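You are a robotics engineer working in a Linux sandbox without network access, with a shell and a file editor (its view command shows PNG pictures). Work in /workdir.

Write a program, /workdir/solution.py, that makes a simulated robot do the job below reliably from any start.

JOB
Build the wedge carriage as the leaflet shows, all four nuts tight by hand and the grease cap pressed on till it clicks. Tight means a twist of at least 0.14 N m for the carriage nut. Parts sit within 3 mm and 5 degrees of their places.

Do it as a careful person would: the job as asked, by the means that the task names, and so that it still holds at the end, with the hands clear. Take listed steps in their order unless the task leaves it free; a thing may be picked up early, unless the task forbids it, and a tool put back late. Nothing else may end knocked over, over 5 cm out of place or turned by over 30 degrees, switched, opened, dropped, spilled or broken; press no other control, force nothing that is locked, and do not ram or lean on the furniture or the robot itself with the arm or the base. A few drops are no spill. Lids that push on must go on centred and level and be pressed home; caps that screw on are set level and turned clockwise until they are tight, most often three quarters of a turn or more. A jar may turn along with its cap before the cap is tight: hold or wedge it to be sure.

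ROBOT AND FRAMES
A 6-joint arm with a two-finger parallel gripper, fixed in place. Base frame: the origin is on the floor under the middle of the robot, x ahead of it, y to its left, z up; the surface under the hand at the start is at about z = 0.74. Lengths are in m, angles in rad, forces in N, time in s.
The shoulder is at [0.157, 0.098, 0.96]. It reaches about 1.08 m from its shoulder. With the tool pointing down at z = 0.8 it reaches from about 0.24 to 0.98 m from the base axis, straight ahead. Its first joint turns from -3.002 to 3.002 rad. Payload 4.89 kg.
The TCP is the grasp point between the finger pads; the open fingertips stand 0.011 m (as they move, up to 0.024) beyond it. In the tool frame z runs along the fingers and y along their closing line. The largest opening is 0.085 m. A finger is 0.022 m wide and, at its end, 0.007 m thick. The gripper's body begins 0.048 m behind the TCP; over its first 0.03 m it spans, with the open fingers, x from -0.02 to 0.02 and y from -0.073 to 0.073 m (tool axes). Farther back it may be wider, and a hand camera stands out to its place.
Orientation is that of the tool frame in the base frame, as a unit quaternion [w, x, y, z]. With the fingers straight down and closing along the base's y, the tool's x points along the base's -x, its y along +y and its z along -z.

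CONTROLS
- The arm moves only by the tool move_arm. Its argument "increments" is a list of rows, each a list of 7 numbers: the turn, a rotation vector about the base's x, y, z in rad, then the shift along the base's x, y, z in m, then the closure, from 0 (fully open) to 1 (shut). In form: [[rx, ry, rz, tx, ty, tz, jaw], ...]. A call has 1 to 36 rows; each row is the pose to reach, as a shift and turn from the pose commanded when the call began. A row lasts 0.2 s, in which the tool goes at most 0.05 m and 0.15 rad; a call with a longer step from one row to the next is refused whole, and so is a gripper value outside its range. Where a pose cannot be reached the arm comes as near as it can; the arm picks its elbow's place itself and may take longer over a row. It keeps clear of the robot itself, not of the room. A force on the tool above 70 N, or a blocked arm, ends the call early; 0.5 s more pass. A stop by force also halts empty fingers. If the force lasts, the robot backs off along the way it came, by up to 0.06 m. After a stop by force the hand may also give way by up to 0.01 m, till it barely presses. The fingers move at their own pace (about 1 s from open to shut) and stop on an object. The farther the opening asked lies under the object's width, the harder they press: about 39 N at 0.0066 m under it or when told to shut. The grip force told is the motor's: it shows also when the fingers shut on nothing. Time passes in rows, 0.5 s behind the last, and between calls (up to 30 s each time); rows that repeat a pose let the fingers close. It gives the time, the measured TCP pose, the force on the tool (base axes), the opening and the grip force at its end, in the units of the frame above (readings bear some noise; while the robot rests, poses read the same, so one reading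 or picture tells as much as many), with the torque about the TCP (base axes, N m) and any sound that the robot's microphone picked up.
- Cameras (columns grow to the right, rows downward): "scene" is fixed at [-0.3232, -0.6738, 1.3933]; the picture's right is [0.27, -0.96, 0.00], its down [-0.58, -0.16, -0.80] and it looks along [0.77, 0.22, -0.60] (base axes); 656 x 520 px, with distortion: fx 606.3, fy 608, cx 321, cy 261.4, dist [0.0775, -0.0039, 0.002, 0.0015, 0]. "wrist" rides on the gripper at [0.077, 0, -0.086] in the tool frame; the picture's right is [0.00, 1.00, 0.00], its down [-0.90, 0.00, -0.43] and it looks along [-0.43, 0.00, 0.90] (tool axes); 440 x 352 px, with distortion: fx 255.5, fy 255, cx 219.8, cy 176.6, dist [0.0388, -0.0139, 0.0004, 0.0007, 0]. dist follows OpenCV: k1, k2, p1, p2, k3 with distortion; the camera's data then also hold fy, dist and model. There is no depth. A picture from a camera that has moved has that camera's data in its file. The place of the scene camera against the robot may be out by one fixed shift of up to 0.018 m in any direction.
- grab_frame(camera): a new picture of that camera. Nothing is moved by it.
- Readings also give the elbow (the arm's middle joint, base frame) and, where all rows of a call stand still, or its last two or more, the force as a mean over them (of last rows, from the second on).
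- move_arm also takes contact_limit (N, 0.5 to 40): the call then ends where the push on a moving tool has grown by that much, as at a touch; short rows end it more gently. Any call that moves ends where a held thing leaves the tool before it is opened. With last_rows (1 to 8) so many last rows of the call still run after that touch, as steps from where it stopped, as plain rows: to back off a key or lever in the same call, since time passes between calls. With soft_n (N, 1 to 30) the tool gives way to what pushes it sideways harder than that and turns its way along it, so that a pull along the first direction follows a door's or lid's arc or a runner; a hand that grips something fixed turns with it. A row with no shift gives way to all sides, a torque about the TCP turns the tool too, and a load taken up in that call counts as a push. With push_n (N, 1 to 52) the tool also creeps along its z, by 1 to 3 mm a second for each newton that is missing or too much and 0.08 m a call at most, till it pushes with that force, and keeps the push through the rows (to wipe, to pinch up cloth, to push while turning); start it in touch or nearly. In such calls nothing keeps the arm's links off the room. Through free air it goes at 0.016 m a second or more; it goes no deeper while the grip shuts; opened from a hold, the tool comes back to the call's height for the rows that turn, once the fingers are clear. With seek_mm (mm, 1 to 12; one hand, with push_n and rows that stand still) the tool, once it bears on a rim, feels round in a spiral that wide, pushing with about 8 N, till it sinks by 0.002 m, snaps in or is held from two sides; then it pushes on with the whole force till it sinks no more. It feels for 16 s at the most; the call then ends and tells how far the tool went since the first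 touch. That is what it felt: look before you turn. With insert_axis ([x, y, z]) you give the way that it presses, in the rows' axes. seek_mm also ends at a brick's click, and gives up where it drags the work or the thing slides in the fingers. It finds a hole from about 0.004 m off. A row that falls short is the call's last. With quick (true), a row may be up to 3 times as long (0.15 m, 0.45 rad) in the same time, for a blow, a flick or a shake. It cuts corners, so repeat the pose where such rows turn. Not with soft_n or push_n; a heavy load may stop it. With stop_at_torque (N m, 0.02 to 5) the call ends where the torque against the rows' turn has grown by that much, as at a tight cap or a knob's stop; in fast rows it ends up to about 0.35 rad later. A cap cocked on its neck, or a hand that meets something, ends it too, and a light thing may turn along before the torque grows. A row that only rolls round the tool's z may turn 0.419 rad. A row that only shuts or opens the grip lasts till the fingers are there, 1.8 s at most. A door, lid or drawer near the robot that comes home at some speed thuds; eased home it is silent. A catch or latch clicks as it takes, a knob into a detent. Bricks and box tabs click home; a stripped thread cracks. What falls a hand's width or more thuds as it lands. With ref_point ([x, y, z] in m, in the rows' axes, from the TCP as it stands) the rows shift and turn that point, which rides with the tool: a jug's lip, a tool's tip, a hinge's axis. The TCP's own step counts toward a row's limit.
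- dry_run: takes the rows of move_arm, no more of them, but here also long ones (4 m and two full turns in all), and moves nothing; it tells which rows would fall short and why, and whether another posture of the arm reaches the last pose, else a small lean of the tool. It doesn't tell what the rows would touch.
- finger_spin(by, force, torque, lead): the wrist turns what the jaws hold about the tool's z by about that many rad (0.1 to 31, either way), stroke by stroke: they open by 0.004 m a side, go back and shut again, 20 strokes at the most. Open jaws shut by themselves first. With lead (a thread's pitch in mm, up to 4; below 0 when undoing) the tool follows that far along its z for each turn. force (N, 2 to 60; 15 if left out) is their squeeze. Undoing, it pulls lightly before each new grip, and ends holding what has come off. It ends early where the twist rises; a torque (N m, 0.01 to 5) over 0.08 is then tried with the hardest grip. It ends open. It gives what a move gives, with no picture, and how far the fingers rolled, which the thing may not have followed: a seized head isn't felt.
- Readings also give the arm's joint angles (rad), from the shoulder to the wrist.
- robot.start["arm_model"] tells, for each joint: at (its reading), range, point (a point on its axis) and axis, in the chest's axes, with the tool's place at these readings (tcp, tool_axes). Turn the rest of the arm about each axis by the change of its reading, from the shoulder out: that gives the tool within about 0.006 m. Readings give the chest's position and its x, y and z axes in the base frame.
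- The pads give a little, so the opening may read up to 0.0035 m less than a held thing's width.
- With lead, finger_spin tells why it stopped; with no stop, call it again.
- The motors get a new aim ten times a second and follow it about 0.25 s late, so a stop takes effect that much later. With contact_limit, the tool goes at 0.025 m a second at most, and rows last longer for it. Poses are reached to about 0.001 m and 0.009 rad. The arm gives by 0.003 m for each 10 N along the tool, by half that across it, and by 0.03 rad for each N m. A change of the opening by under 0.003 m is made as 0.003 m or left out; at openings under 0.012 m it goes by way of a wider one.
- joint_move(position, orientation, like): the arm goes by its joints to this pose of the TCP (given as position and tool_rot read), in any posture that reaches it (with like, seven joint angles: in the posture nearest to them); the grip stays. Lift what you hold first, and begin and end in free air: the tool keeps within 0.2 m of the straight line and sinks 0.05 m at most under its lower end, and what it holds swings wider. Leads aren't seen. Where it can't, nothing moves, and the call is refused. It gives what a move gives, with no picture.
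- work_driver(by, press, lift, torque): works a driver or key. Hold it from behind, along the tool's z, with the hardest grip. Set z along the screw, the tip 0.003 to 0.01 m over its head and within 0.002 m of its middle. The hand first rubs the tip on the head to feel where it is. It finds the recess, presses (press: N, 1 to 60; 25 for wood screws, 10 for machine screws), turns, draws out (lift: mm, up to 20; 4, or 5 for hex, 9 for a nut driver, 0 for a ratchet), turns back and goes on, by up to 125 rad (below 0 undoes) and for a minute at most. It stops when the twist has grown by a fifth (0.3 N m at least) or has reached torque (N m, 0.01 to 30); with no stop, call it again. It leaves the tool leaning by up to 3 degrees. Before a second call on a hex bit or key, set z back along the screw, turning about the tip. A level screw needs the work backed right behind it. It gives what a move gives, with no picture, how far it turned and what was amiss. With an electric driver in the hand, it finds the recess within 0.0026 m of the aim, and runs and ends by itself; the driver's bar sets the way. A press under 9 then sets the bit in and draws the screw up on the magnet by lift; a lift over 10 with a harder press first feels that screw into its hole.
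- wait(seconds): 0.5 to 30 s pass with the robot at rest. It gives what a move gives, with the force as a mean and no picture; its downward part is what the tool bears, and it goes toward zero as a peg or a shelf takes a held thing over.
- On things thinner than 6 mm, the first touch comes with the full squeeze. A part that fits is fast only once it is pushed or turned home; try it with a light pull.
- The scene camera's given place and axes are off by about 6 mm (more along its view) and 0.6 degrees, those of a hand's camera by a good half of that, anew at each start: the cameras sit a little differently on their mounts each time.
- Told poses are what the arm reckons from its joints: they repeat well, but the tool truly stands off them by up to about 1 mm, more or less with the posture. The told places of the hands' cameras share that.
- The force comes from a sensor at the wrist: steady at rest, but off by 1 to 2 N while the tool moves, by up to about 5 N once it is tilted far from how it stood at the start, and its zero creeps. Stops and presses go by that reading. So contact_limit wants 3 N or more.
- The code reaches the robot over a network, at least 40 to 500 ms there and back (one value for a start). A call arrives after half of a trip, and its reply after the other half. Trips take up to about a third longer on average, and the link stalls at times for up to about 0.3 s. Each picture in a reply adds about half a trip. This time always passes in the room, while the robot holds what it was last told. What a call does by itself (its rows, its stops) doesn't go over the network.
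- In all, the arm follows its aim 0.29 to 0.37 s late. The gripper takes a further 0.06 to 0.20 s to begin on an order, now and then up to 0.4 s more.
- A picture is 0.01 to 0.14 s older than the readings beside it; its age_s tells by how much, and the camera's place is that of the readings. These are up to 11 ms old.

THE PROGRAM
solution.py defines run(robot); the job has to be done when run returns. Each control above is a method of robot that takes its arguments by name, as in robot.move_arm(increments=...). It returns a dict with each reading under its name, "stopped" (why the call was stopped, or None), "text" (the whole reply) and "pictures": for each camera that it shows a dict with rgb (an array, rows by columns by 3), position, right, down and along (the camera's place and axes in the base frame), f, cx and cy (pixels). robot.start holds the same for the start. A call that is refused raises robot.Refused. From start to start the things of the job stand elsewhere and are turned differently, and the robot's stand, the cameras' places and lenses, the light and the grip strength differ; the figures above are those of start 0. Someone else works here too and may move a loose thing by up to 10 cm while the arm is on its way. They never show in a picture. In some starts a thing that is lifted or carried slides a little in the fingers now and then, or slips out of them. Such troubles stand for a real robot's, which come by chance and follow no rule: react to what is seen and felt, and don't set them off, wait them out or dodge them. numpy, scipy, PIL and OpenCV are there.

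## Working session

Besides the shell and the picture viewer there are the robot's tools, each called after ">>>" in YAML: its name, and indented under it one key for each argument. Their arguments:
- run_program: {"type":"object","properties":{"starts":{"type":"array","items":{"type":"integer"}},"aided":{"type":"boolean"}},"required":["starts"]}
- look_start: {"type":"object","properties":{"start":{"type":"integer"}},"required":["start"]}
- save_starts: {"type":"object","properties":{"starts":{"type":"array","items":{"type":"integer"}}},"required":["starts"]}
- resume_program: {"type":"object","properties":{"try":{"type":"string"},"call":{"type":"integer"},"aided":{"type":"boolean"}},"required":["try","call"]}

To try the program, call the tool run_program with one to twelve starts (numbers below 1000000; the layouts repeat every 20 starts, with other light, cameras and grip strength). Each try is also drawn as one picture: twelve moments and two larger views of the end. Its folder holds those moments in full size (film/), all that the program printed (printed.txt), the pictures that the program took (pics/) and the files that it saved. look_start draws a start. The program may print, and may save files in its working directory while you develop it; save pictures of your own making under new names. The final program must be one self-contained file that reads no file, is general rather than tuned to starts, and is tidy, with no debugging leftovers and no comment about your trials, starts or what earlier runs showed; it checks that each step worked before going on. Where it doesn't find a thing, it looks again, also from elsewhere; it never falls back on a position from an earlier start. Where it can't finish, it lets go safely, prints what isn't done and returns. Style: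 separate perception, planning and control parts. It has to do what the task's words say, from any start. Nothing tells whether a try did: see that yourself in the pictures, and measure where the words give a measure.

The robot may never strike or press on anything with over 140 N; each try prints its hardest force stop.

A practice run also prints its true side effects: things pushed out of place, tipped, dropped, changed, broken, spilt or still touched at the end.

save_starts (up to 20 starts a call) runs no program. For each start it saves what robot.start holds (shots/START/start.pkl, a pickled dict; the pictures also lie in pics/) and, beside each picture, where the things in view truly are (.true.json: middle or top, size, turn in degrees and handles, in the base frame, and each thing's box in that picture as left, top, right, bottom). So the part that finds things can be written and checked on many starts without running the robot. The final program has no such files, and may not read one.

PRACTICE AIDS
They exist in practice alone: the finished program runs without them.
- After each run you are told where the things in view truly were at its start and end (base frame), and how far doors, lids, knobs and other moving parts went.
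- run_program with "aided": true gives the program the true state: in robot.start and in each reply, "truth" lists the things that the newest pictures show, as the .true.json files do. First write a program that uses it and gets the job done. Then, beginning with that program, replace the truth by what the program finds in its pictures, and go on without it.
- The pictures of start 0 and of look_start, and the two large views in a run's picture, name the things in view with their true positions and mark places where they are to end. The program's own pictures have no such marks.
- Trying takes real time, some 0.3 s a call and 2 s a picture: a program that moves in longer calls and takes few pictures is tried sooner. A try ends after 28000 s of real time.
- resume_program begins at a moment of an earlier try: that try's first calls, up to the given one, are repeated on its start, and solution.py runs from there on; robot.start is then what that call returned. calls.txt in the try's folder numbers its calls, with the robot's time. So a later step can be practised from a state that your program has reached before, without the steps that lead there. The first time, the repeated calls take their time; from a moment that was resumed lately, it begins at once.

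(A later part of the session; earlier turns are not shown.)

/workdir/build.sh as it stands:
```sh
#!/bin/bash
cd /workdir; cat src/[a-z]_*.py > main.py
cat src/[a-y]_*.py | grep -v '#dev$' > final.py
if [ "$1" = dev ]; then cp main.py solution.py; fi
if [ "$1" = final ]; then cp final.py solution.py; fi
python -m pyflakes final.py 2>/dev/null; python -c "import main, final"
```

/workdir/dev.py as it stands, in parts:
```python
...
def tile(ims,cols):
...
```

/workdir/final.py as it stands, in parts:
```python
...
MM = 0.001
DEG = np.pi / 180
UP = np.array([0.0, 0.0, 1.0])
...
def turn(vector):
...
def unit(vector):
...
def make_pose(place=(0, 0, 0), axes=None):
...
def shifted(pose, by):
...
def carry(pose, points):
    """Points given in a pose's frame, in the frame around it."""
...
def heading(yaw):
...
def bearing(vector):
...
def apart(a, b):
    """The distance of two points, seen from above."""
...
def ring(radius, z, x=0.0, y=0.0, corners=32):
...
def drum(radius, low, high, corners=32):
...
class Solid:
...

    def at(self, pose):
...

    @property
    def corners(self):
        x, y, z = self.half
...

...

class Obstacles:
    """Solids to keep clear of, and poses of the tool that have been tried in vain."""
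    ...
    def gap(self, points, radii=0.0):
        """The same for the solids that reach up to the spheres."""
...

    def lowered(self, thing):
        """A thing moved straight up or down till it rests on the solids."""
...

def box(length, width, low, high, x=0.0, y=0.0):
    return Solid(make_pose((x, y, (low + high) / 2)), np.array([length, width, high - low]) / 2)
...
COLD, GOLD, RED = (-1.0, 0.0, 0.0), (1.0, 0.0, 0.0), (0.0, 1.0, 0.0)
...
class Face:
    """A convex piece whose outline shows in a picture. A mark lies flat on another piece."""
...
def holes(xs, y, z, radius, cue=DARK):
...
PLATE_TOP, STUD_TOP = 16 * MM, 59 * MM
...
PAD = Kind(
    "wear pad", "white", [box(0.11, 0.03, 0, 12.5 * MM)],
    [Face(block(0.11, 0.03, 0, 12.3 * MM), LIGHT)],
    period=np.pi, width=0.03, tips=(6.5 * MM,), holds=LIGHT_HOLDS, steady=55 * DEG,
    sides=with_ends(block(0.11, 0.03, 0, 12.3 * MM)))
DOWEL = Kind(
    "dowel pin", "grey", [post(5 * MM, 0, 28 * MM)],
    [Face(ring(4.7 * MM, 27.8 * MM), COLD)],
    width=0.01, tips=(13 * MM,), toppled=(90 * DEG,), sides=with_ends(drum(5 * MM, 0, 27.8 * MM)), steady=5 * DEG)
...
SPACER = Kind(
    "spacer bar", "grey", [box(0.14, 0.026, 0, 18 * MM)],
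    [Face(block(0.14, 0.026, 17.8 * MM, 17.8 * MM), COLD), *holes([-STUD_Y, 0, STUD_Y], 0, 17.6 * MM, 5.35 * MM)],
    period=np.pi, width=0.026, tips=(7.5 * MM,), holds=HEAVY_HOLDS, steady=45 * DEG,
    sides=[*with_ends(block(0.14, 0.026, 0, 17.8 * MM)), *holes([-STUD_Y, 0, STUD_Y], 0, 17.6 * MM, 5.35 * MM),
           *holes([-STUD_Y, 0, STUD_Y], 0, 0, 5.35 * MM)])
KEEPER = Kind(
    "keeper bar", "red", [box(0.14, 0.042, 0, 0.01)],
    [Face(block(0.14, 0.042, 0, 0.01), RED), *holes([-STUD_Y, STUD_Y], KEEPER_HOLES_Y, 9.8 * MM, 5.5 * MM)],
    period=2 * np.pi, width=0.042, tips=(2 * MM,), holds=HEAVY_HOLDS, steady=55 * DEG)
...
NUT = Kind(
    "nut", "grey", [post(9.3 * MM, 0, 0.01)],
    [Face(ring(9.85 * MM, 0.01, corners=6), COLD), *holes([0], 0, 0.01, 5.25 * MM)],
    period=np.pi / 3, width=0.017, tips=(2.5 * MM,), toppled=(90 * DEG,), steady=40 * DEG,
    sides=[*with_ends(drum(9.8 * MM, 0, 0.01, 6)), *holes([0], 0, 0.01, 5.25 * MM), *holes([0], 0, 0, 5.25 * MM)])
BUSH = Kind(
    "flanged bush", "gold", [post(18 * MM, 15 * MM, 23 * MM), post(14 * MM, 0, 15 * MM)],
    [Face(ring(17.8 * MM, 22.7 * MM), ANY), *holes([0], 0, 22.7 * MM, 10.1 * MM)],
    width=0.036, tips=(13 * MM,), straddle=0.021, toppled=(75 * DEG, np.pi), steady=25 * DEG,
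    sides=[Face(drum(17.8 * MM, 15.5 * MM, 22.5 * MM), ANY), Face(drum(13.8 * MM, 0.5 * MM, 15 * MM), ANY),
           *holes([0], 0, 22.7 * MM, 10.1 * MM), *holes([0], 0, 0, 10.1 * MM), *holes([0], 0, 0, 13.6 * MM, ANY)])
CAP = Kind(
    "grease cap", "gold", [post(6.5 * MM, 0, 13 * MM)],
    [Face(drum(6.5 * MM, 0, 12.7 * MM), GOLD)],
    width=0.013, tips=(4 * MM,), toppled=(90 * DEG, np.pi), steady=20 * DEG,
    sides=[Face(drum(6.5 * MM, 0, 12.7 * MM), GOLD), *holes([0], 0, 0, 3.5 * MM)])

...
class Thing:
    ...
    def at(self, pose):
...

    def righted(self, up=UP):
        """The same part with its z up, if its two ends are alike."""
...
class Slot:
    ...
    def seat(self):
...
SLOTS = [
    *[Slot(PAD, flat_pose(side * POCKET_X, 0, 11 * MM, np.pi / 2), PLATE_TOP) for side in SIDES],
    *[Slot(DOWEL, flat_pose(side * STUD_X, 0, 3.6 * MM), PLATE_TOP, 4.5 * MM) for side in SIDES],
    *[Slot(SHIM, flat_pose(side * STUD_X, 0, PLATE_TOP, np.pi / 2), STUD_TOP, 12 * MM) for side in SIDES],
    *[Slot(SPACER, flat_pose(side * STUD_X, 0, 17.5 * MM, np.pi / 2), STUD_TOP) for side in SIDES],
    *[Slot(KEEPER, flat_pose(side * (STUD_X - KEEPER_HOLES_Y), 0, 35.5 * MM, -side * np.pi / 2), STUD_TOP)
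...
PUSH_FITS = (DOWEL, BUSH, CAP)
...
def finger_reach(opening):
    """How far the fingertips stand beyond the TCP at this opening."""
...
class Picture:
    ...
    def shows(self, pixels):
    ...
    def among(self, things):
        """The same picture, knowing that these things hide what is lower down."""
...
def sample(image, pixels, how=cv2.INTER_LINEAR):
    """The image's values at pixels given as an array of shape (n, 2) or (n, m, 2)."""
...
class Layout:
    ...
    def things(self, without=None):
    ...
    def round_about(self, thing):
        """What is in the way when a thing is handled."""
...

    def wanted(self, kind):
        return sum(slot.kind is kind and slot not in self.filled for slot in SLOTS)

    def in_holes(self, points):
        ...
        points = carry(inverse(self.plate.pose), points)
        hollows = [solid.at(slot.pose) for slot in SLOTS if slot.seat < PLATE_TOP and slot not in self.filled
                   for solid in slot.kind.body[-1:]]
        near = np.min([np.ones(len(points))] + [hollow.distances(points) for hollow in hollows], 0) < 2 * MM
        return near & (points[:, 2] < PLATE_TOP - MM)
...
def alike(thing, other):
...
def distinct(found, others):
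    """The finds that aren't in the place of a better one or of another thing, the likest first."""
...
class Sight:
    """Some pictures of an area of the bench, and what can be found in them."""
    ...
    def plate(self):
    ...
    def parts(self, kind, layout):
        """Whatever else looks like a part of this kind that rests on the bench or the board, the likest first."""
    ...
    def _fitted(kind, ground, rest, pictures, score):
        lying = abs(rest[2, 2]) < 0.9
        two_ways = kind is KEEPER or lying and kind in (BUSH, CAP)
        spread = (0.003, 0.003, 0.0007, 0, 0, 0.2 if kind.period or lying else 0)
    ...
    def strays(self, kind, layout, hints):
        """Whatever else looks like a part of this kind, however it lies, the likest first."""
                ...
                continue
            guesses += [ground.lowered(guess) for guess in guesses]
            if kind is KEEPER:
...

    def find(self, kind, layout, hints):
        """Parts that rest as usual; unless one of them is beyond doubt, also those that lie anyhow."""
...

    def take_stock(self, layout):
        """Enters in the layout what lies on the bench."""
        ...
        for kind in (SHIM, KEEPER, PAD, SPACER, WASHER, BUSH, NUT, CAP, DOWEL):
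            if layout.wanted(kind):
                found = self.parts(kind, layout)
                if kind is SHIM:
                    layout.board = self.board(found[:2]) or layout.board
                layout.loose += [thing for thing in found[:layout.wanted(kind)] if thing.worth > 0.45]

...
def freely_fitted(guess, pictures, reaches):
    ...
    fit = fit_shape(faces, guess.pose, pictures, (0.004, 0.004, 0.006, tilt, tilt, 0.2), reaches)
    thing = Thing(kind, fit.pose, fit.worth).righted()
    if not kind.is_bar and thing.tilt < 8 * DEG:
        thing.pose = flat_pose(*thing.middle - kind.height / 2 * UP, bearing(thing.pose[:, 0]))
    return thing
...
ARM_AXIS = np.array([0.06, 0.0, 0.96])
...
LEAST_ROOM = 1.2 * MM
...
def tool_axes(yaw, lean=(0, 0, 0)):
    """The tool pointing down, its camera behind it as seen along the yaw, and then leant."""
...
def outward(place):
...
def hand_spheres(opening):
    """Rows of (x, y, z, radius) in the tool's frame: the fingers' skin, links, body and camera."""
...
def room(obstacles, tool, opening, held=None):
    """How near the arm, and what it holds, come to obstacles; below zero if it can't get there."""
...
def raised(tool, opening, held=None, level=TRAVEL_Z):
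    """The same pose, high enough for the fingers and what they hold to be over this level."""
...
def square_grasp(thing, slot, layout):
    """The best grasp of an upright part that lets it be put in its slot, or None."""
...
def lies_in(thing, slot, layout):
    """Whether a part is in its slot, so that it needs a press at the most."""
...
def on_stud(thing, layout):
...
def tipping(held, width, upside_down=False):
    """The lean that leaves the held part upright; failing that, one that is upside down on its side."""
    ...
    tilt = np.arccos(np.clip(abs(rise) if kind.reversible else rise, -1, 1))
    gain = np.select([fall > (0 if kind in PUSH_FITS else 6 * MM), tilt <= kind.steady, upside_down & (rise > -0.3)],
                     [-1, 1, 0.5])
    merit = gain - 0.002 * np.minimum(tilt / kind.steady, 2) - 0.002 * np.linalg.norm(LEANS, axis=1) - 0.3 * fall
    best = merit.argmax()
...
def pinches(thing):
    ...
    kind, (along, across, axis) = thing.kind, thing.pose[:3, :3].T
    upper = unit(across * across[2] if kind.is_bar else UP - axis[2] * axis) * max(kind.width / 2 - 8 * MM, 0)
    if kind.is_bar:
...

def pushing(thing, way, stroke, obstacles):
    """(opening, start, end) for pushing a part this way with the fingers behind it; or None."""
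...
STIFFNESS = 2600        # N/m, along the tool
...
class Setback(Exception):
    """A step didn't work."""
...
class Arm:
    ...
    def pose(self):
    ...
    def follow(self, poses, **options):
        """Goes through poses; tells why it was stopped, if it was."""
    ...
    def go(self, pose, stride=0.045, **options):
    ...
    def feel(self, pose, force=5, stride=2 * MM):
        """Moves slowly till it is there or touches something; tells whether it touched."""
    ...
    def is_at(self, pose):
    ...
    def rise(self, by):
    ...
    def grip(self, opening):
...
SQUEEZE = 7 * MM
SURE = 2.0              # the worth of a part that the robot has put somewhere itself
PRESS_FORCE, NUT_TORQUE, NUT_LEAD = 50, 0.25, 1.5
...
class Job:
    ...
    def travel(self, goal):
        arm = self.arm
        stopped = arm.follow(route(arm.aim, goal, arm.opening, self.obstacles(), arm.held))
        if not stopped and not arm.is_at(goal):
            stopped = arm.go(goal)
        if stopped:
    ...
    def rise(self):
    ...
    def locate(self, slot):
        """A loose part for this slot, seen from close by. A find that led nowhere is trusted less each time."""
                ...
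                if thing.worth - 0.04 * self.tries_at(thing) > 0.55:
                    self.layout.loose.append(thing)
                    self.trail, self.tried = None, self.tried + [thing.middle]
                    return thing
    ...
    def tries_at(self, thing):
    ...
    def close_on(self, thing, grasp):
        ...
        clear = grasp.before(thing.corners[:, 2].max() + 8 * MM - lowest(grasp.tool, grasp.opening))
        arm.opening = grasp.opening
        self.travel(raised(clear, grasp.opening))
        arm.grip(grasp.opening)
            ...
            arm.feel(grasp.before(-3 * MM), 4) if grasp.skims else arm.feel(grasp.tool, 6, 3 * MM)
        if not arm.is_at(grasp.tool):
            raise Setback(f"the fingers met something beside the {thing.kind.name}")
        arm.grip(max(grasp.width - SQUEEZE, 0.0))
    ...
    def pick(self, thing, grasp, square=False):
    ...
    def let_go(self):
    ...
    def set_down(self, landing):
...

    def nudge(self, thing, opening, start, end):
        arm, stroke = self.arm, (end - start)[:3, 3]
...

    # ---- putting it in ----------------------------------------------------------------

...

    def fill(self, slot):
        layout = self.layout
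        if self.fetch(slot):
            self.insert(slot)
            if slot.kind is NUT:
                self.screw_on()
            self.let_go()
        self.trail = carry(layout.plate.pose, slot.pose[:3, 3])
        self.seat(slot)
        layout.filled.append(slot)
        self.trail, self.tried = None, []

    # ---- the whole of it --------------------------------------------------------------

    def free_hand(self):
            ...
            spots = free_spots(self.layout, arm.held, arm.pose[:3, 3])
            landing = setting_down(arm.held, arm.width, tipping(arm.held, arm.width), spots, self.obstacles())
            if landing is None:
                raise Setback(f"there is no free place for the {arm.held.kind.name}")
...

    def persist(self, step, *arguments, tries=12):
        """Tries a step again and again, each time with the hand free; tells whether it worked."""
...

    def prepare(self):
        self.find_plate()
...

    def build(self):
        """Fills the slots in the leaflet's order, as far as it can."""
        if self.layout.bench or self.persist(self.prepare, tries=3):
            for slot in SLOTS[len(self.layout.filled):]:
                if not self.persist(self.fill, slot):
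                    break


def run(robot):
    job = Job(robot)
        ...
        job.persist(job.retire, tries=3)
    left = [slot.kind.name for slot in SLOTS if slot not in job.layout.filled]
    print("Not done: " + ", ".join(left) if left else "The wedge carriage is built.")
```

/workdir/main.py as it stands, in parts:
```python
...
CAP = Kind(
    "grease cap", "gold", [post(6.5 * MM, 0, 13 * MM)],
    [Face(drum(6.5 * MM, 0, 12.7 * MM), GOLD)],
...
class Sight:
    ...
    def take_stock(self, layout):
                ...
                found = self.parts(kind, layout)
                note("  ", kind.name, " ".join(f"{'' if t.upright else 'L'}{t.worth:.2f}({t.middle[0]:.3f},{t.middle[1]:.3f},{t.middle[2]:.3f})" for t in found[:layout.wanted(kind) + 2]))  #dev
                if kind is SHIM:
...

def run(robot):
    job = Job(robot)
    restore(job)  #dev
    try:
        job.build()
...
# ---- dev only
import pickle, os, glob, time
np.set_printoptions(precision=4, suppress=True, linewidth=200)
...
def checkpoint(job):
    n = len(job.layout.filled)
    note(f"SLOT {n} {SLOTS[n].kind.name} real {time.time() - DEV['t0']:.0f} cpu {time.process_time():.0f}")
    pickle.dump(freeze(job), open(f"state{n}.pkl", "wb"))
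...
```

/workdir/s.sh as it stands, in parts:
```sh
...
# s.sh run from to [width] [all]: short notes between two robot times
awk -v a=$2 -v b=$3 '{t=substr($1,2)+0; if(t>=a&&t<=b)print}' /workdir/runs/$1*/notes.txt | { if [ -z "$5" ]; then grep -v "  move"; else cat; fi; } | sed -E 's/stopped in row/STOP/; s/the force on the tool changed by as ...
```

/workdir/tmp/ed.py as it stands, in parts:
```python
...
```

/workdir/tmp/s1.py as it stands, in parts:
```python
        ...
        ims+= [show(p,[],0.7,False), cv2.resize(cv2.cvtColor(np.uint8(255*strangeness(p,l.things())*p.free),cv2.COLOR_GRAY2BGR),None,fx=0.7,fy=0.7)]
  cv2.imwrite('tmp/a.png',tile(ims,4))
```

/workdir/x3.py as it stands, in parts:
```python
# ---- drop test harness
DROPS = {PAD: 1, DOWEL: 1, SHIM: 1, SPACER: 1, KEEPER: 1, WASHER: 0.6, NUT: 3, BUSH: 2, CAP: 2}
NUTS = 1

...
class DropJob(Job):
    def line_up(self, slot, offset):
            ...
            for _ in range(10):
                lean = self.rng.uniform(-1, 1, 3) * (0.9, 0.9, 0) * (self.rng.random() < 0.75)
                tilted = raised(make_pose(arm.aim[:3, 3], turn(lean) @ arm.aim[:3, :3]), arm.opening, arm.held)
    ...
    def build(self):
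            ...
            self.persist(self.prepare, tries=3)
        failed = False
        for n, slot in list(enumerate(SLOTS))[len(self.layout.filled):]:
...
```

```bash
cd /workdir; t=$(grep "SLOT 19" runs/021_start301/notes.txt | sed -E 's/^\[([0-9]+)s.*/\1/'); ./s.sh 021_start301 $t 99999 170 | grep -v "plate \[\|slide\|reached\|closed" | sed 's/grease cap//' | head -30
```

```text
[3701s p469] pressed 0.63 [-5.1 12. 50.3]
[3701s p469] SLOT 19  real 4130 cpu 610
[3714s p472] search  0.06 0.96@0(0.1655,-0.8083,0.7605) TRUE 
[3725s p473] picked  w 0.0127 at [-0.1 -0.09 22.4 ] fit [-0.2 -0. 0.1 0. 0. 0. ] 0.9 39 shift 0.2
[3734s p473] DROP  0.96@0(0.3868,-0.5709,0.8185)
[3734s p473] SETBACK the  has slipped out of the fingers
[3747s p476] search  0.19 0.81@90(0.3536,-0.6058,0.7465) TRUE 
[3758s p479] search  0.06 0.78@90(0.3534,-0.6063,0.7465) TRUE 
[3758s p479] rearrange  w13 open27 lean0 roll-0 mid[ 4. 0. 19.] -> lean0 roll0 tilt90 low-0.7 at[ 0.432 -0.649] None
[3784s p479] set down [ 0.3 -0.4 0.3 -4.5 0.3 1.3] [ 0.4 -1. 0.6] 0.78@90(0.4301,-0.6456,0.7464)
[3800s p482] search  0.06 0.83@88(0.4292,-0.6453,0.7465) TRUE 
[3800s p482] rearrange  w13 open27 lean60 roll0 mid[-7. -0. 21.] -> lean10 roll0 tilt18 low-1.2 at[ 0.424 -0.636] None
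[3829s p482] set down [ 0.2 0. 1.7 0. 0.7 -3.7] [0.2 0.7 3.7] 0.83@18(0.4297,-0.6448,0.7486)
[3846s p485] search  0.06 0.97@0(0.4275,-0.6414,0.7465) TRUE 
[3857s p486] picked  w 0.0127 at [-0.03 -0.2 22.5 ] fit [-0.2 0.2 0.1 0. 0. 0. ] 0.74 39 shift 0.5
[3866s p486] DROP  0.97@26(0.4034,-0.5295,0.8204)
[3866s p486] SETBACK the  has slipped out of the fingers
[3879s p489] search  0.19 0.83@69(0.3993,-0.5781,0.7469) 0.55@167(0.3949,-0.5657,0.7581) 0.42@90(0.4008,-0.5632,0.7730) TRUE 
[3892s p492] search  0.06 0.74@115(0.3992,-0.5758,0.7499) TRUE 
[3892s p492] rearrange  w13 open21 lean27 roll25 mid[ 7. 0. 23.] -> lean0 roll0 tilt90 low-4.0 at[ 0.434 -0.652] None
[3913s p492] SETBACK the  isn't between the fingers as it should be
[3925s p495] search  0.06 0.78@90(0.4038,-0.5773,0.7465) TRUE 
[3925s p495] rearrange  w13 open27 lean0 roll0 mid[ 4. 0. 19.] -> lean0 roll0 tilt90 low-0.7 at[ 0.432 -0.649] None
[3952s p495] set down [-0.2 -0.1 0.1 3.7 2.5 -1.4] [ 0.1 -0.4 1.3] 0.78@90(0.4297,-0.6454,0.7465)
[3969s p498] search  0.06 0.86@90(0.4294,-0.6452,0.7468) TRUE 
[3969s p498] rearrange  w13 open27 lean20 roll-0 mid[-4. 0. 23.] -> lean55 roll0 tilt15 low-0.8 at[ 0.421 -0.66 ] None
[3998s p498] set down [-0.4 -0.4 1.2 0.5 -1.1 -1.2] [-2. 3. 5.7] 0.86@14(0.4296,-0.6454,0.7481)
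[4015s p501] search  0.06 0.91@0(0.4284,-0.6472,0.7465) TRUE 
[4028s p502] picked  w 0.0127 at [ 0.39 0.16 21.7 ] fit [-0.3 0.1 0.1 0. 0. 0. ] 0.75 40 shift 0.5
[4037s p503] entering [0. 0.] True 8.7 inside 5.6 [-0.5 -0.4 1.1]
```

```bash
cd /workdir; cat > tmp/c1.py <<'E'
from s1 import *
ims=[]
for a in sys.argv[1:]:
    d,n,x,y,z=a.split(':'); P,l,st=scene(glob.glob('runs/'+d)[0],int(n))
    for p in P:
        s=5; im=show(p,[],s,False); u=(p.project([[float(x),float(y),float(z)]])[0]*s).astype(int)
        im=im[u[1]-100:u[1]+100,u[0]-100:u[0]+100].copy(); cv2.putText(im,n,(3,14),0,0.5,(0,255,255),1); ims.append(im)
cv2.imwrite('tmp/a.png',tile(ims,6))
E
r=021_start301; python tmp/c1.py $r:472:0.1655:-0.8083:0.7605 $r:479:0.3534:-0.6063:0.7465 $r:482:0.4292:-0.6453:0.7465 $r:485:0.4275:-0.6414:0.7465 $r:492:0.3992:-0.5758:0.7499 $r:498:0.4294:-0.6452:0.7468 $r:501:0.4284:-0.6472:0.7465 021_start319:619:0.2586:-0.4561:0.7465
```

```text
(no output)
```

View /workdir/tmp/a.png

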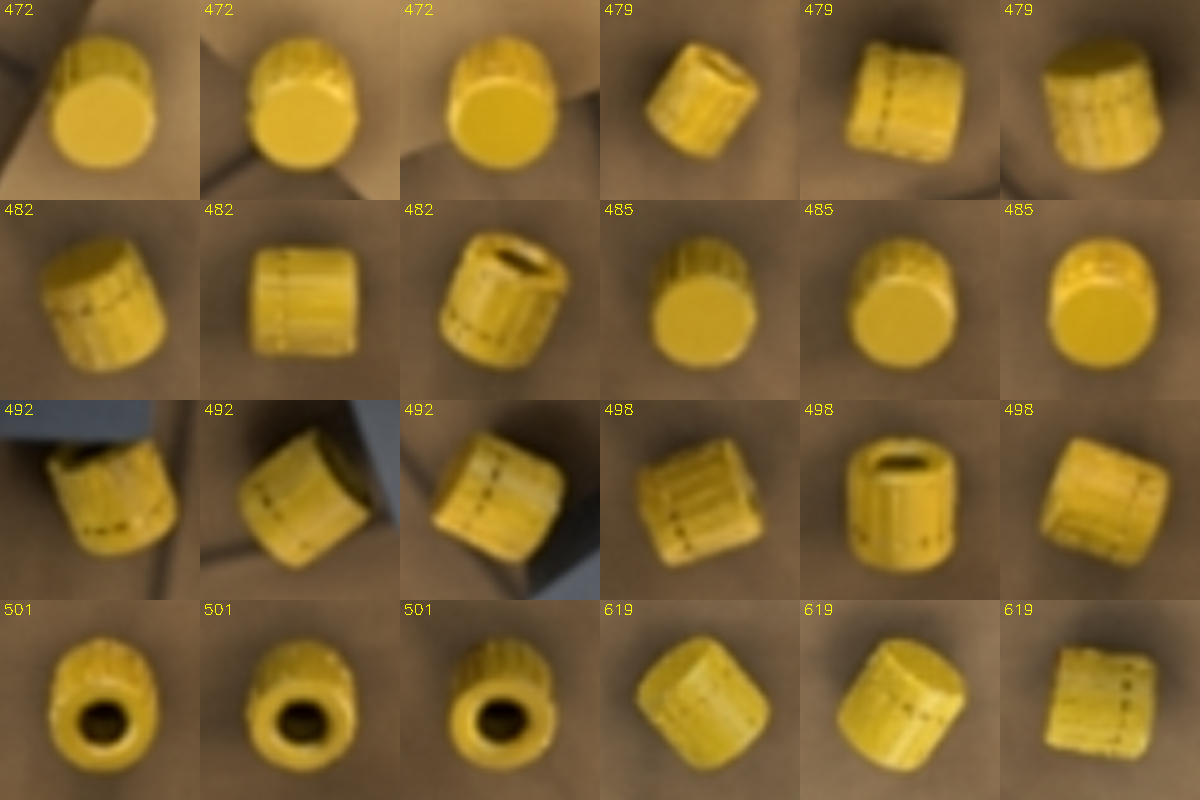

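```bash
cd /workdir; python - <<'E'
import glob,re,collections
S=collections.defaultdict(list)
for d in sorted(glob.glob('runs/019*')+glob.glob('runs/02[01]*')):
    kind=None; seq=[]
    for l in open(d+'/notes.txt'):
        m=re.search(r'SLOT (\d+) (\w+ ?\w*)',l)
        if m or 'SETBACK' in l:
            if seq: S[kind].append(f"{len(seq)}"+(seq[-1] if len(seq)>2 else ''))
            seq=[]
            if m: kind=m[2].replace(' real','')
        m=re.search(r'entering \[(.*?)\]',l)
        if m: seq.append('('+','.join(m[1].split())+')')
for k,v in S.items(): print(k,' '.join(v))
E
grep -h "SLOT\|entering\|picked\|plate \[\|slide" runs/021_start306/notes.txt | sed -n '1,60p' | sed -E 's/  +/ /g' | cut -c1-150 | awk '/SLOT 2/{exit} {print}' | head -40
```

```text
wear pad 1 2 1 3(0.7,0.) 1 1 1 1 1 4(-0.7,0.) 2 1 1 12(0.,-1.8) 2 1 4(-0.7,0.) 6(0.,-0.7) 1 1 1 1
dowel pin 1 1 1 1 1 1 1 1 1 1 1 1 3(0.,0.) 2 1 1 1 3(0.,0.) 1 1 1
brass shim 1 1 1 1 1 1 1 1 4(-0.7,0.) 1 2 1 2 1 4(-0.7,0.) 1 1
spacer bar 1 1 1 1 1 1 1 1 1 1 4(-0.7,0.) 2 1 1
keeper bar 1 1 1 1 1 1 1 1 2 1 1
washer 1 1 1 1 1 1 1 1 1 1 1 1 1 1 1 1 1 1 1
nut 1 1 1 1 1 1 1 1 1 1 1 1 1
flanged bush 1 3(0.,0.) 1 1 1 1
grease cap 3(0.,0.) 3(0.,0.) 3(0.,0.) 3(0.,0.) 3(0.,0.)
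[140s p46] SLOT 0 wear pad real 161 cpu 28
[194s p50] picked wear pad w 0.0301 at [-0.14 -0.02 23.85] fit [ 0.1 -0.1 -1.4 0.2 3.1 -0.8] 0.93 143 shift 1.3
[242s p57] picked wear pad w 0.0301 at [ 0.12 0.07 24.39] fit [ 0.2 -0. -0.5 0.3 4.1 2.1] 0.96 141 shift 0.3
[248s p58] slide [-0. -0. 0.1 0.3 -3.3 0.6] 0.96 shift 0.1
[248s p58] plate [ 0.21 -0.41 2.09] 0.88 113
[250s p58] entering [0. 0.] True 4.1 inside 2.000000000000001 [-0.4 0.4 -0.3]
[252s p59] slide [-0. -0. 0.1 0.7 -6.5 0.3] 0.95 shift 0.3
[252s p59] plate [-0.23 -0.11 -2.49] 0.87 113
[254s p59] entering [0. 0.] True 4.4 inside 2.000000000000001 [-0.5 0. -0.5]
[256s p60] slide [-0.1 -0. 0.1 0.7 -9.2 0.2] 0.96 shift 0.5
[256s p60] plate [-0.14 -0.24 -4.31] 0.78 112
[258s p60] entering [0.7 0. ] True 4.4 inside 2.000000000000001 [ 0.1 1.5 -0.7]
[260s p61] slide [ -0.1 -0. -0. 0.2 -10.3 0.5] 0.96 shift 0.6
[260s p61] plate [-0.08 -0.26 -2.09] 0.87 116
[261s p61] entering [-0.7 0. ] False 1.5 inside 2.000000000000001 [-1.3 -1.7 0. ]
[261s p62] slide [-0.4 -0. 0.1 0.1 -6.6 0.7] 0.99 shift 0.7
[273s p62] SLOT 1 wear pad real 287 cpu 39
[297s p66] picked wear pad w 0.0301 at [-0.31 -0.42 23.35] fit [ 0.1 -0.1 -0.7 -0. 4.7 1.3] 0.97 143 shift 0.5
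[420s p79] picked wear pad w 0.0301 at [-0.15 -0.37 24.05] fit [-0.4 -0. -0.3 0.2 -1.6 6.6] 0.96 141 shift 1.2
[429s p80] slide [ 0.2 0. -0.2 0.2 1.4 -1.4] 0.94 shift 0.2
[429s p80] plate [ 0.49 -0.66 -3.53] 0.9 102
[430s p80] entering [0. 0.] True 4.2 inside 2.000000000000001 [-0.1 0. -0.5]
[432s p81] slide [ 0.2 0. -0.2 0. 0.2 -2.7] 0.94 shift 0.4
[432s p81] plate [ 0.31 -0.65 -3.56] 0.91 99
[434s p81] entering [0. 0.] True 4.4 inside 2.000000000000001 [-0.3 0.5 -0.2]
[436s p82] slide [ 0.1 0. -0.1 0. -1.3 -3. ] 0.94 shift 0.4
[436s p82] plate [ 0.19 -0.95 -4.72] 0.94 100
[438s p82] entering [0.7 0. ] True 4.0 inside 2.000000000000001 [-0.2 1.4 -0.4]
[440s p83] slide [ 0.1 0. -0.2 0. -1.9 -3.7] 0.94 shift 0.5
[440s p83] plate [ 0.41 -0.71 -4.77] 0.89 111
[442s p83] entering [-0.7 0. ] True 4.5 inside 2.000000000000001 [-0.2 0.2 -0.5]
[443s p84] slide [ 0.1 0. -0.2 -0.1 -3.8 -3.9] 0.95 shift 0.6
[443s p84] plate [ 0.22 -0.64 -2.67] 0.95 102
[445s p84] entering [0. 0.7] True 4.4 inside 2.000000000000001 [-0.6 0.7 0.3]
[447s p85] slide [ 0.1 0. -0.3 -0.1 -6.1 -4.2] 0.92 shift 0.7
[447s p85] plate [ 0.35 -0.83 -4.5 ] 0.87 112
[449s p85] entering [ 0. -0.7] False 1.1 inside 2.000000000000001 [ 0.3 0. -0.4]
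[449s p86] slide [-0.5 0. 0.1 -0.1 4.1 -5. ] 0.99 shift 1.1
```

```bash
cd /workdir; python - <<'E'
import glob,re,collections,pickle
from main import *
for d in sorted(glob.glob('runs/019*')+glob.glob('runs/02[01]*')):
    st=glob.glob(d+'/state1.pkl')
    if not st: continue
    R=pickle.load(open(st[0],'rb'))['fixed'][0][1][:2,:2]
    kind=None; seq=[]; pl=[]; out=[]
    for l in open(d+'/notes.txt'):
        m=re.search(r'SLOT (\d+) (\w+ ?\w*)',l)
        if m or 'SETBACK' in l:
            if seq and pl and KINDS[kind].is_bar:
                p=np.mean(pl,0); q=p[:2]@R
                out.append(f"{kind[:2]}{len(seq)}{seq[-1] if len(seq)>2 else ''}:{q[0]:.1f},{q[1]:.1f},{p[2]:.0f}")
            seq=[];pl=[]
            if m: kind=m[2].replace(' real','')
        m=re.search(r'entering \[(.*?)\]',l)
        if m: seq.append('('+','.join(m[1].split())+')')
        m=re.search(r'plate \[(.*?)\]',l)
        if m: pl.append([float(v) for v in m[1].split()])
    print(d[-3:],*out)
E
```

```text
208 we1:-0.3,-0.0,-0 we2:0.1,0.2,-1 br1:-0.1,0.2,1 br1:0.1,0.3,-2 sp1:-0.0,0.1,3 sp1:-0.3,0.2,3 sp1:0.2,0.3,-1 ke1:0.2,-0.1,0 ke1:-0.0,0.1,2 ke1:-0.1,0.0,-1
210 we1:-0.2,-0.0,1 we3(0.7,0.):0.1,0.2,-0 br1:-0.1,-0.1,1 br1:0.2,0.1,-1 sp1:-0.1,0.4,0 sp1:0.2,0.2,-2 ke1:0.5,-0.6,-3 ke1:0.1,0.3,-1
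213 we1:0.1,0.1,2 we1:0.0,-0.4,2 br1:-0.1,0.2,3 br1:-0.0,0.5,-3 sp1:0.5,0.1,-0 sp1:0.0,0.3,-1 ke1:0.2,-0.1,2 ke1:0.2,0.2,-2
214 we1:-0.2,0.3,1
215 we1:0.1,0.0,-1 we1:0.3,-0.5,2 br1:-0.2,-0.1,2
216 we4(-0.7,0.):0.1,0.2,1 we2:0.4,0.6,-4 br1:-0.3,0.3,2 br4(-0.7,0.):0.2,0.5,-3 sp1:0.3,0.1,-1 sp1:0.1,0.4,-3 ke1:-0.1,0.1,3 ke2:0.2,-0.2,2
301 we1:0.1,-0.1,0 we1:0.4,-0.1,-0 br1:0.0,-0.1,1 br2:-0.1,-0.4,0 sp1:0.6,-0.0,1
305 we12(0.,-1.8):0.4,-0.6,-6 we2:0.1,0.1,2 we1:-0.1,-0.1,5 br1:0.0,-0.4,-3 br2:0.0,0.3,2 sp4(-0.7,0.):-0.4,0.2,5 sp2:0.4,-0.5,8 ke1:-0.7,-1.4,1 ke1:0.3,0.6,-1
306 we4(-0.7,0.):0.2,0.1,-2 we6(0.,-0.7):0.4,0.7,-4 br1:-0.0,0.3,3 br4(-0.7,0.):-0.2,0.9,2 sp1:0.3,0.1,-1
309 we1:-0.4,-0.5,-3 we1:-0.1,-0.3,5 br1:0.2,0.2,-7 sp1:-0.4,0.5,0
319 we1:-0.3,0.1,1 we1:-0.5,-0.3,1 br1:0.0,-0.2,-0
```

```bash
cd /workdir/tmp; python - <<'E'
from ed import *
# --- cap
sub(A,'''    width=0.013, tips=(4 * MM,), toppled=(90 * DEG, np.pi), steady=20 * DEG,
    sides=[Face(drum(6.5 * MM, 0, 12.7 * MM), GOLD), *holes([0], 0, 0, 3.5 * MM)])''','''    width=0.013, tips=(4 * MM,), toppled=(90 * DEG, np.pi), steady=20 * DEG)''')
cut(A,'    def righted(self','    @property\n    def skin','''    def flipped(self):
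        return Thing(self.kind, self.pose @ make_pose(self.kind.height * UP, turn((0, np.pi, 0))), self.worth)

    def righted(self):
        """The same part with its z up, if its two ends are alike."""
        return self.flipped() if self.kind.reversible and self.pose[2, 2] < 0 else self

''')
cut(C,'    def find(self','    def take_stock','''    def openness(self, cap):
        """How much the pictures that show a cap's underside tell of a dark hole there."""
        total = 0.0
        for picture in self.pictures:
            facing = unit(cap.pose[:3, 3] - picture.place) @ cap.pose[:3, 2]
            pixels = picture.project(carry(cap.pose, np.vstack([ring(1.5 * MM, 0), ring(5 * MM, 0)])))
            if facing > 0.15 and picture.shows(pixels).all():
                hole, rim = np.split(sample(picture.tone, pixels)[:, 2], 2)
                total += facing * (min(np.median(rim) - np.median(hole), 0.7) - 0.3)
        return total

    def find(self, kind, layout, hints):
        """Parts that rest as usual; unless one of them is beyond doubt, also those that lie anyhow."""
        self.pictures = [picture.among(layout.things()) for picture in self.pictures]
        found = self.parts(kind, layout)
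        for stray in [] if found and found[0].worth > 0.8 else self.strays(kind, layout, hints):
            twins = [thing for thing in found if alike(thing, stray)]
            if twins:
                twins[0].worth = max(twins[0].worth, stray.worth)
            else:
                found.append(stray)
        if kind is CAP:
            found = [max(cap, cap.flipped(), key=self.openness) for cap in found]
        return distinct(found, [])

''')
sub(C,"two_ways = kind is KEEPER or lying and kind in (BUSH, CAP)","two_ways = kind is KEEPER or lying and kind is BUSH")
sub(C,'''    thing = Thing(kind, fit.pose, fit.worth).righted()
''','''    thing = Thing(kind, fit.pose, fit.worth)
    thing = thing.flipped() if fit.pose[2, 2] < 0 and kind is not BUSH else thing
''')
cut(A,'    def righted(self','    @property\n    def skin','')
# --- falling
cut(A,'    def lowered(self, thing):','def box(','''    def drop(self, points):
        """How far points can sink till they meet the solids; below zero if they are in them a little."""
        by = -8 * MM
        for _ in range(12):
            by += max(self.least(points - by * UP), 0)
        return by


''')
sub(C,"            guesses += [ground.lowered(guess) for guess in guesses]","            guesses += [guess.at(make_pose(-ground.drop(guess.skin) * UP)) for guess in guesses]")
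# --- spacer on edge
sub(D,"* max(kind.width / 2 - 8 * MM, 0)","* max(kind.width / 2 - (5 if kind.is_bar else 8) * MM, 0)")
sub(D,'''    gain = np.select([fall > (0 if kind in PUSH_FITS else 6 * MM), tilt <= kind.steady, upside_down & (rise > -0.3)],
                     [-1, 1, 0.5])
''','''    harmless = 0.0 if kind in PUSH_FITS else np.where((tilt < 15 * DEG) | (kind is not SPACER), 6 * MM, 0.0)
    gain = np.select([fall > harmless, tilt <= kind.steady, upside_down & (rise > -0.3)], [-1, 1, 0.5])
''')
# --- dragging
cut(D,'def pushing(',None,'''def fingertip_poses(thing):
    """Poses in which the shut fingers stand on a part's top, the most central and upright first."""
    itself, tip = Obstacles(thing.solids), finger_reach(0)
    face = hand_spheres(0.0)[hand_spheres(0.0)[:, 2] == tip, :3]
    for lean, (x, y), yaw in itertools.product((0, 0.4), ((0, 0), (7, 0), (-7, 0), (7, 3), (-7, 3), (7, -3), (-7, -3)),
                                               bearing(thing.pose[:, 0]) + np.arange(0, 360, 15) * DEG):
        axes = tool_axes(yaw, -lean * heading(outward(thing.middle) + np.pi / 2))
        tool = make_pose(thing.middle + 0.02 * UP - axes @ (x * MM, y * MM, tip), axes)
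        yield shifted(tool, -itself.drop(carry(tool, face)) * UP)


def dragging(thing, layout):
    """(start, end) for drawing a part by its top to where it lies freest and within reach; or None."""
    obstacles, skin = layout.round_about(thing), thing.skin + 2 * MM * UP

    def handiness(shift):
        place = thing.middle + shift
        beyond = max(apart(place, ARM_AXIS) - 0.8, 0.42 - apart(place, ARM_AXIS), 0.6 * (-1.55 - outward(place)), 0)
        return min(obstacles.gap(skin + shift), 0.02) - beyond

    shifts = []
    least, inland = min(obstacles.gap(skin) - MM, 2 * MM), min(layout.bench.inland(thing.middle), 0.05)
    for yaw in bearing(thing.pose[:, 0]) + np.arange(0, 360, 15) * DEG:
        for shift in np.arange(0.006, 0.13, 0.006)[:, None] * heading(yaw):
            if obstacles.gap(skin + shift) < least or layout.bench.inland(thing.middle + shift) < inland:
                break
            shifts.append((handiness(shift) - 0.05 * np.linalg.norm(shift), shift))
    starts = [start for start in fingertip_poses(thing)
              if min(room(obstacles, shifted(start, height * UP), 0.0) for height in (0, 0.008, 0.02)) > LEAST_ROOM]
    for merit, shift in sorted(shifts, key=lambda item: -item[0])[:40]:
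        for start in starts[:40] if merit > handiness(0) + MM else ():
            if all(room(obstacles, shifted(start, share * shift), 0.0) > LEAST_ROOM for share in np.linspace(1, 0.1, 10)):
                return start, shifted(start, shift)
    return None
''')
cut(F,'    def nudge(self','    # ---- putting it in','''    def drag(self, thing, start, end):
        arm, stroke = self.arm, (end - start)[:3, 3]
        self.layout.shunned.append(start)
        arm.opening = 0.0
        self.travel(raised(start, 0.0))
        arm.grip(0.0)
        if arm.feel(shifted(start, 6 * MM * UP), 5, 5 * MM) or not arm.feel(shifted(start, -5 * MM * UP), 4):
            raise Setback(f"the {thing.kind.name}'s top isn't where it seems to be")
        arm.follow([shifted(arm.aim, -UP * (16 if thing.kind.is_bar else 6) / STIFFNESS)] * 3)
        arm.go(shifted(arm.aim, stroke), 4 * MM, contact_limit=15)
        note("  dragged", np.round((arm.aim - start)[:3, 3] * 1000), "of", np.round(stroke * 1000), arm.force)  #dev
        thing.pose = shifted(thing.pose, (arm.aim - start)[:3, 3] * (1, 1, 0))
        self.rise()

    def put_right(self, thing):
        """Leaves a part that can't be taken squarely in a better place or attitude."""
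        layout = self.layout
        drag_first = (thing.upright and thing.kind is not DOWEL) != (self.tries_at(thing) % 3 == 0)
        for plan_for in (dragging, regrasp) if drag_first else (regrasp, dragging):
            plan = plan_for(thing, layout)
            note("  rearrange", thing.kind.name, plan_for.__name__, plan and (describe(thing, *plan) if plan_for is regrasp else (plan[0][:3, 3], (plan[1] - plan[0])[:3, 3])))  #dev
            if plan and plan_for is dragging:
                return self.drag(thing, *plan)
            if plan:
                self.pick(thing, plan[0])
                return self.set_down(plan[1])
        thing.worth, layout.shunned = 0.0, []
        raise Setback(f"the {thing.kind.name} can't be taken where it lies")

    def fetch(self, slot):
        """Takes a part for this slot squarely; if instead one is in a slot already, that slot is given."""
        layout = self.layout
        for _ in range(8):
            thing = self.locate(slot)
            for other in layout.empty(slot.kind):
                if slot.kind is not NUT and lies_in(thing, other, layout):
                    layout.loose.remove(thing)
                    return other
            grasp = square_grasp(thing, slot, layout)
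            if grasp and slot.kind is NUT and on_stud(thing, layout):
                self.unscrew(thing, grasp)
            elif grasp and (self.tries_at(thing) < 4 or not dragging(thing, layout)):
                return self.pick(thing, grasp, square=True)
            else:
                self.put_right(thing)
        raise Setback(f"the {slot.kind.name} couldn't be put right")

''')
sub(C,'''    def wanted(self, kind):
        return sum(slot.kind is kind and slot not in self.filled for slot in SLOTS)
''','''    def empty(self, *kinds):
        """The slots that are still to be filled, in their order; only those for some kinds, if any are named."""
        return [slot for slot in SLOTS if slot not in self.filled and (slot.kind in kinds or not kinds)]
''')
sub(C,'''        hollows = [solid.at(slot.pose) for slot in SLOTS if slot.seat < PLATE_TOP and slot not in self.filled
                   for solid in slot.kind.body[-1:]]
''','''        hollows = [slot.kind.body[-1].at(slot.pose) for slot in self.empty(PAD, DOWEL, BUSH)]
''')
sub(C,'''            if layout.wanted(kind):
''','''            wanted = len(layout.empty(kind))
            if wanted:
''')
sub(C,"found[:layout.wanted(kind) + 2]","found[:wanted + 2]")
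sub(C,"found[:layout.wanted(kind)]","found[:wanted]")
cut(F,'    def fill(self','    # ---- the whole','''    def fill(self, slot):
        layout = self.layout
        slot = self.fetch(slot) or slot
        if self.arm.held:
            self.insert(slot)
            if slot.kind is NUT:
                self.screw_on()
            self.let_go()
        self.trail = carry(layout.plate.pose, slot.pose[:3, 3])
        self.seat(slot)
        layout.filled.append(slot)
        self.trail, self.tried, layout.shunned = None, [], []

''')
sub(F,'''                    self.layout.loose.append(thing)
                    self.trail''','''                    thing.worth = SURE
                    self.layout.loose.append(thing)
                    self.trail''')
sub(F,"SURE = 2.0              # the worth of a part that the robot has put somewhere itself","SURE = 2.0              # the worth of the part that the robot is working with")
sub(F,'''        arm.opening = grasp.opening
        self.travel(raised(clear''','''        self.layout.shunned.append(grasp.tool)
        arm.opening = grasp.opening
        self.travel(raised(clear''')
sub(F,'''        if not arm.is_at(grasp.tool):
''','''        if (arm.pose - grasp.tool)[2, 3] > 2.5 * MM:
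''')
sub(F,'''        arm = self.arm
        self.travel(raised(landing, arm.opening, arm.held))
''','''        arm = self.arm
        self.layout.shunned.append(landing)
        self.travel(raised(landing, arm.opening, arm.held))
''')
sub(F,'''tipping(arm.held, arm.width), spots, self.obstacles())''','''tipping(arm.held, arm.width), spots,
                                   self.layout.round_about(None))''')
cut(F,'    def persist(','    def prepare(','''    def persist(self, step, *arguments, tries=20):
        """Tries a step again and again, each time with the hand free; tells whether it worked."""
        while tries > 0:
            try:
                self.free_hand()
                step(*arguments)
                return True
            except (Setback, self.arm.robot.Refused, ValueError, cv2.error) as setback:
                print(setback)
                note("SETBACK", setback, "" if isinstance(setback, Setback) else traceback.format_exc())  #dev
                tries -= 10 if isinstance(setback, Missing) else 1
                if isinstance(setback, Slip):
                    self.trail = setback.part.middle
        return False

''')
cut(F,'    def build(','def run(','''    def build(self):
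        """Fills the slots in the leaflet's order, as far as it can."""
        going = self.layout.bench or self.persist(self.prepare, tries=3)
        while going and self.layout.empty():
            checkpoint(self)  #dev
            going = self.persist(self.fill, self.layout.empty()[0])


''')
sub(F,"[slot.kind.name for slot in SLOTS if slot not in job.layout.filled]","[slot.kind.name for slot in job.layout.empty()]")
sub(Z,"import pickle, os, glob, time","import pickle, os, glob, time, traceback")
sub(Z,"    n = len(job.layout.filled)\n","    n = SLOTS.index(job.layout.empty()[0])\n")
E
cd ..; ./build.sh; grep -n "righted\|nudging\|pushing\|wanted(\|is_at" final.py; cat > tmp/c2.py <<'E'
from s1 import *
r='021_start301'
for a in [f'{r}:472:0.1655:-0.8083:0.7605',f'{r}:479:0.3534:-0.6063:0.7465',f'{r}:482:0.4292:-0.6453:0.7465',f'{r}:485:0.4275:-0.6414:0.7465',f'{r}:492:0.3992:-0.5758:0.7499',f'{r}:498:0.4294:-0.6452:0.7468',f'{r}:501:0.4284:-0.6472:0.7465','021_start319:619:0.2586:-0.4561:0.7465','021_start319:616:0.3488:-0.4772:0.7647']:
    d,n,*p=a.split(':'); P,l,st=scene('runs/'+d,int(n)); p=np.array(list(map(float,p)))
    S=Sight(P,p,0.055,0.0007); F=S.find(CAP,l,[]); t=F[0]
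    print(n,brief(F[:2]),round(S.openness(t),2),round(S.openness(t.flipped()),2), 'underside faces',[round(unit(t.pose[:3,3]-q.place)@t.pose[:3,2],2) for q in P])
E
python tmp/c2.py | sed 's/np.float64//g'
```

```text
1698:    def is_at(self, pose):
1753:        if not stopped and not arm.is_at(goal):
472 0.96@0(0.1655,-0.8083,0.7605) 0.0 -0.64 underside faces [(-0.9), (-0.9), (-0.9)]
479 0.94@90(0.3538,-0.6063,0.7465) -0.04 -0.1 underside faces [(-0.33), (0.05), (0.41)]
482 0.96@90(0.4296,-0.6450,0.7465) -0.02 -0.04 underside faces [(0.39), (-0.03), (-0.44)]
485 0.97@0(0.4275,-0.6414,0.7465) 0.0 -0.64 underside faces [(-0.91), (-0.92), (-0.91)]
492 0.81@88(0.4002,-0.5763,0.7465) 0.18@64(0.4201,-0.5485,0.7664) -0.02 -0.05 underside faces [(0.35), (0.22), (-0.28)]
498 0.87@90(0.4296,-0.6455,0.7468) 0.10@41(0.4397,-0.6313,0.7467) 0.12 0.0 underside faces [(0.13), (0.41), (0.12)]
501 0.91@180(0.4284,-0.6472,0.7465) 1.07 0.0 underside faces [(0.89), (0.89), (0.89)]
619 0.95@89(0.2586,-0.4560,0.7466) 0.17@17(0.2464,-0.4235,0.8152) 0.0 -0.16 underside faces [(-0.41), (-0.43), (0.02)]
616 0.85@102(0.3496,-0.4770,0.7632) 0.32@82(0.3384,-0.4764,0.7615) 0.14 -0.05 underside faces [(0.5), (0.01), (-0.29)]
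```

```bash
cd /workdir/tmp; python - <<'E'
from ed import *
cut(C,'    def openness(self','    def find(self','''    def openness(self, cap):
        """How much the pictures that show a cap's underside tell of a dark hole there."""
        total = 0.0
        for picture in self.pictures:
            sight = unit(cap.pose[:3, 3] - picture.place)
            across = unit(np.cross(sight, cap.pose[:3, 2]))
            steps = np.array([-5, -1, 1, 5])[:, None] * across + np.linspace(-1, 1, 5)[:, None, None] * np.cross(sight, across)
            pixels = picture.project(cap.pose[:3, 3] + steps * MM)
            if sight @ cap.pose[:3, 2] > 0.15 and picture.shows(pixels).all():
                light = sample(picture.tone, pixels)[..., 2]
                total += min((light[:, [0, 3]].min(1) - light[:, 1:3].max(1)).max(), 0.4) - 0.1
        return total

''')
E
cd ..; ./build.sh; python tmp/c2.py | sed 's/np.float64//g'
```

```text
472 0.96@0(0.1655,-0.8083,0.7605) 0.0 -0.13 underside faces [(-0.9), (-0.9), (-0.9)]
479 0.94@90(0.3538,-0.6063,0.7465) 0.05 -0.05 underside faces [(-0.33), (0.05), (0.41)]
482 0.96@90(0.4296,-0.6450,0.7465) 0.3 0.1 underside faces [(-0.45), (-0.05), (0.38)]
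485 0.97@0(0.4275,-0.6414,0.7465) 0.0 -0.17 underside faces [(-0.91), (-0.92), (-0.91)]
492 0.81@88(0.4002,-0.5763,0.7465) 0.18@64(0.4201,-0.5485,0.7664) 0.4 -0.08 underside faces [(0.35), (0.22), (-0.28)]
498 0.87@90(0.4296,-0.6455,0.7468) 0.10@41(0.4397,-0.6313,0.7467) 0.3 0.0 underside faces [(0.13), (0.41), (0.12)]
501 0.91@180(0.4284,-0.6472,0.7465) 0.9 0.0 underside faces [(0.89), (0.89), (0.89)]
619 0.95@89(0.2586,-0.4560,0.7466) 0.17@163(0.2464,-0.4235,0.8152) 0.0 -0.03 underside faces [(-0.41), (-0.43), (0.02)]
616 0.85@102(0.3496,-0.4770,0.7632) 0.32@98(0.3384,-0.4764,0.7615) 0.3 0.01 underside faces [(0.5), (0.01), (-0.29)]
```

```bash
cd /workdir; python - <<'E'
s=open('x3.py').read()
s=s.replace("NUT: 3, BUSH: 2, CAP: 2}","NUT: 0.8, BUSH: 1.5, CAP: 1.5}").replace("NUTS = 1","NUTS = 4").replace("self.rng.random() < 0.75","self.rng.random() < 0.5")
i=s.index("        failed = False")
j=s.index("def run(")
s=s[:i]+'''        skipped = []
        while [slot for slot in self.layout.empty() if slot not in skipped]:
            slot = [slot for slot in self.layout.empty() if slot not in skipped][0]
            n = SLOTS.index(slot)
            self.scans = 0
            note(f"SLOT {n} {slot.kind.name} real {time.time() - DEV['t0']:.0f} cpu {time.process_time():.0f}")
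            pickle.dump(freeze(self), open(f"state{n}.pkl", "wb"))
            try:
                done = self.persist(self.fill, slot, tries=12)
            except Lost:
                done = False
            if not done:
                note("FAILED", n, slot.kind.name)
                print("FAILED", n, slot.kind.name)
                self.trail, self.tried, self.layout.shunned = None, [], []
                skipped += [slot] if slot.kind in (DOWEL, NUT, BUSH, CAP) else SLOTS[n:18]


'''+s[j:]
s=s.replace("def run(robot):\n","def run(robot):\n    import builtins\n    globals()['print'] = lambda *a, **k: builtins.print(*a, **k) if k or a[0] == 'FAILED' else None\n")
open('x3.py','w').write(s)
E
./build.sh; cat main.py x3.py > solution.py; python -c "import solution"
```

```text
(no output)
```

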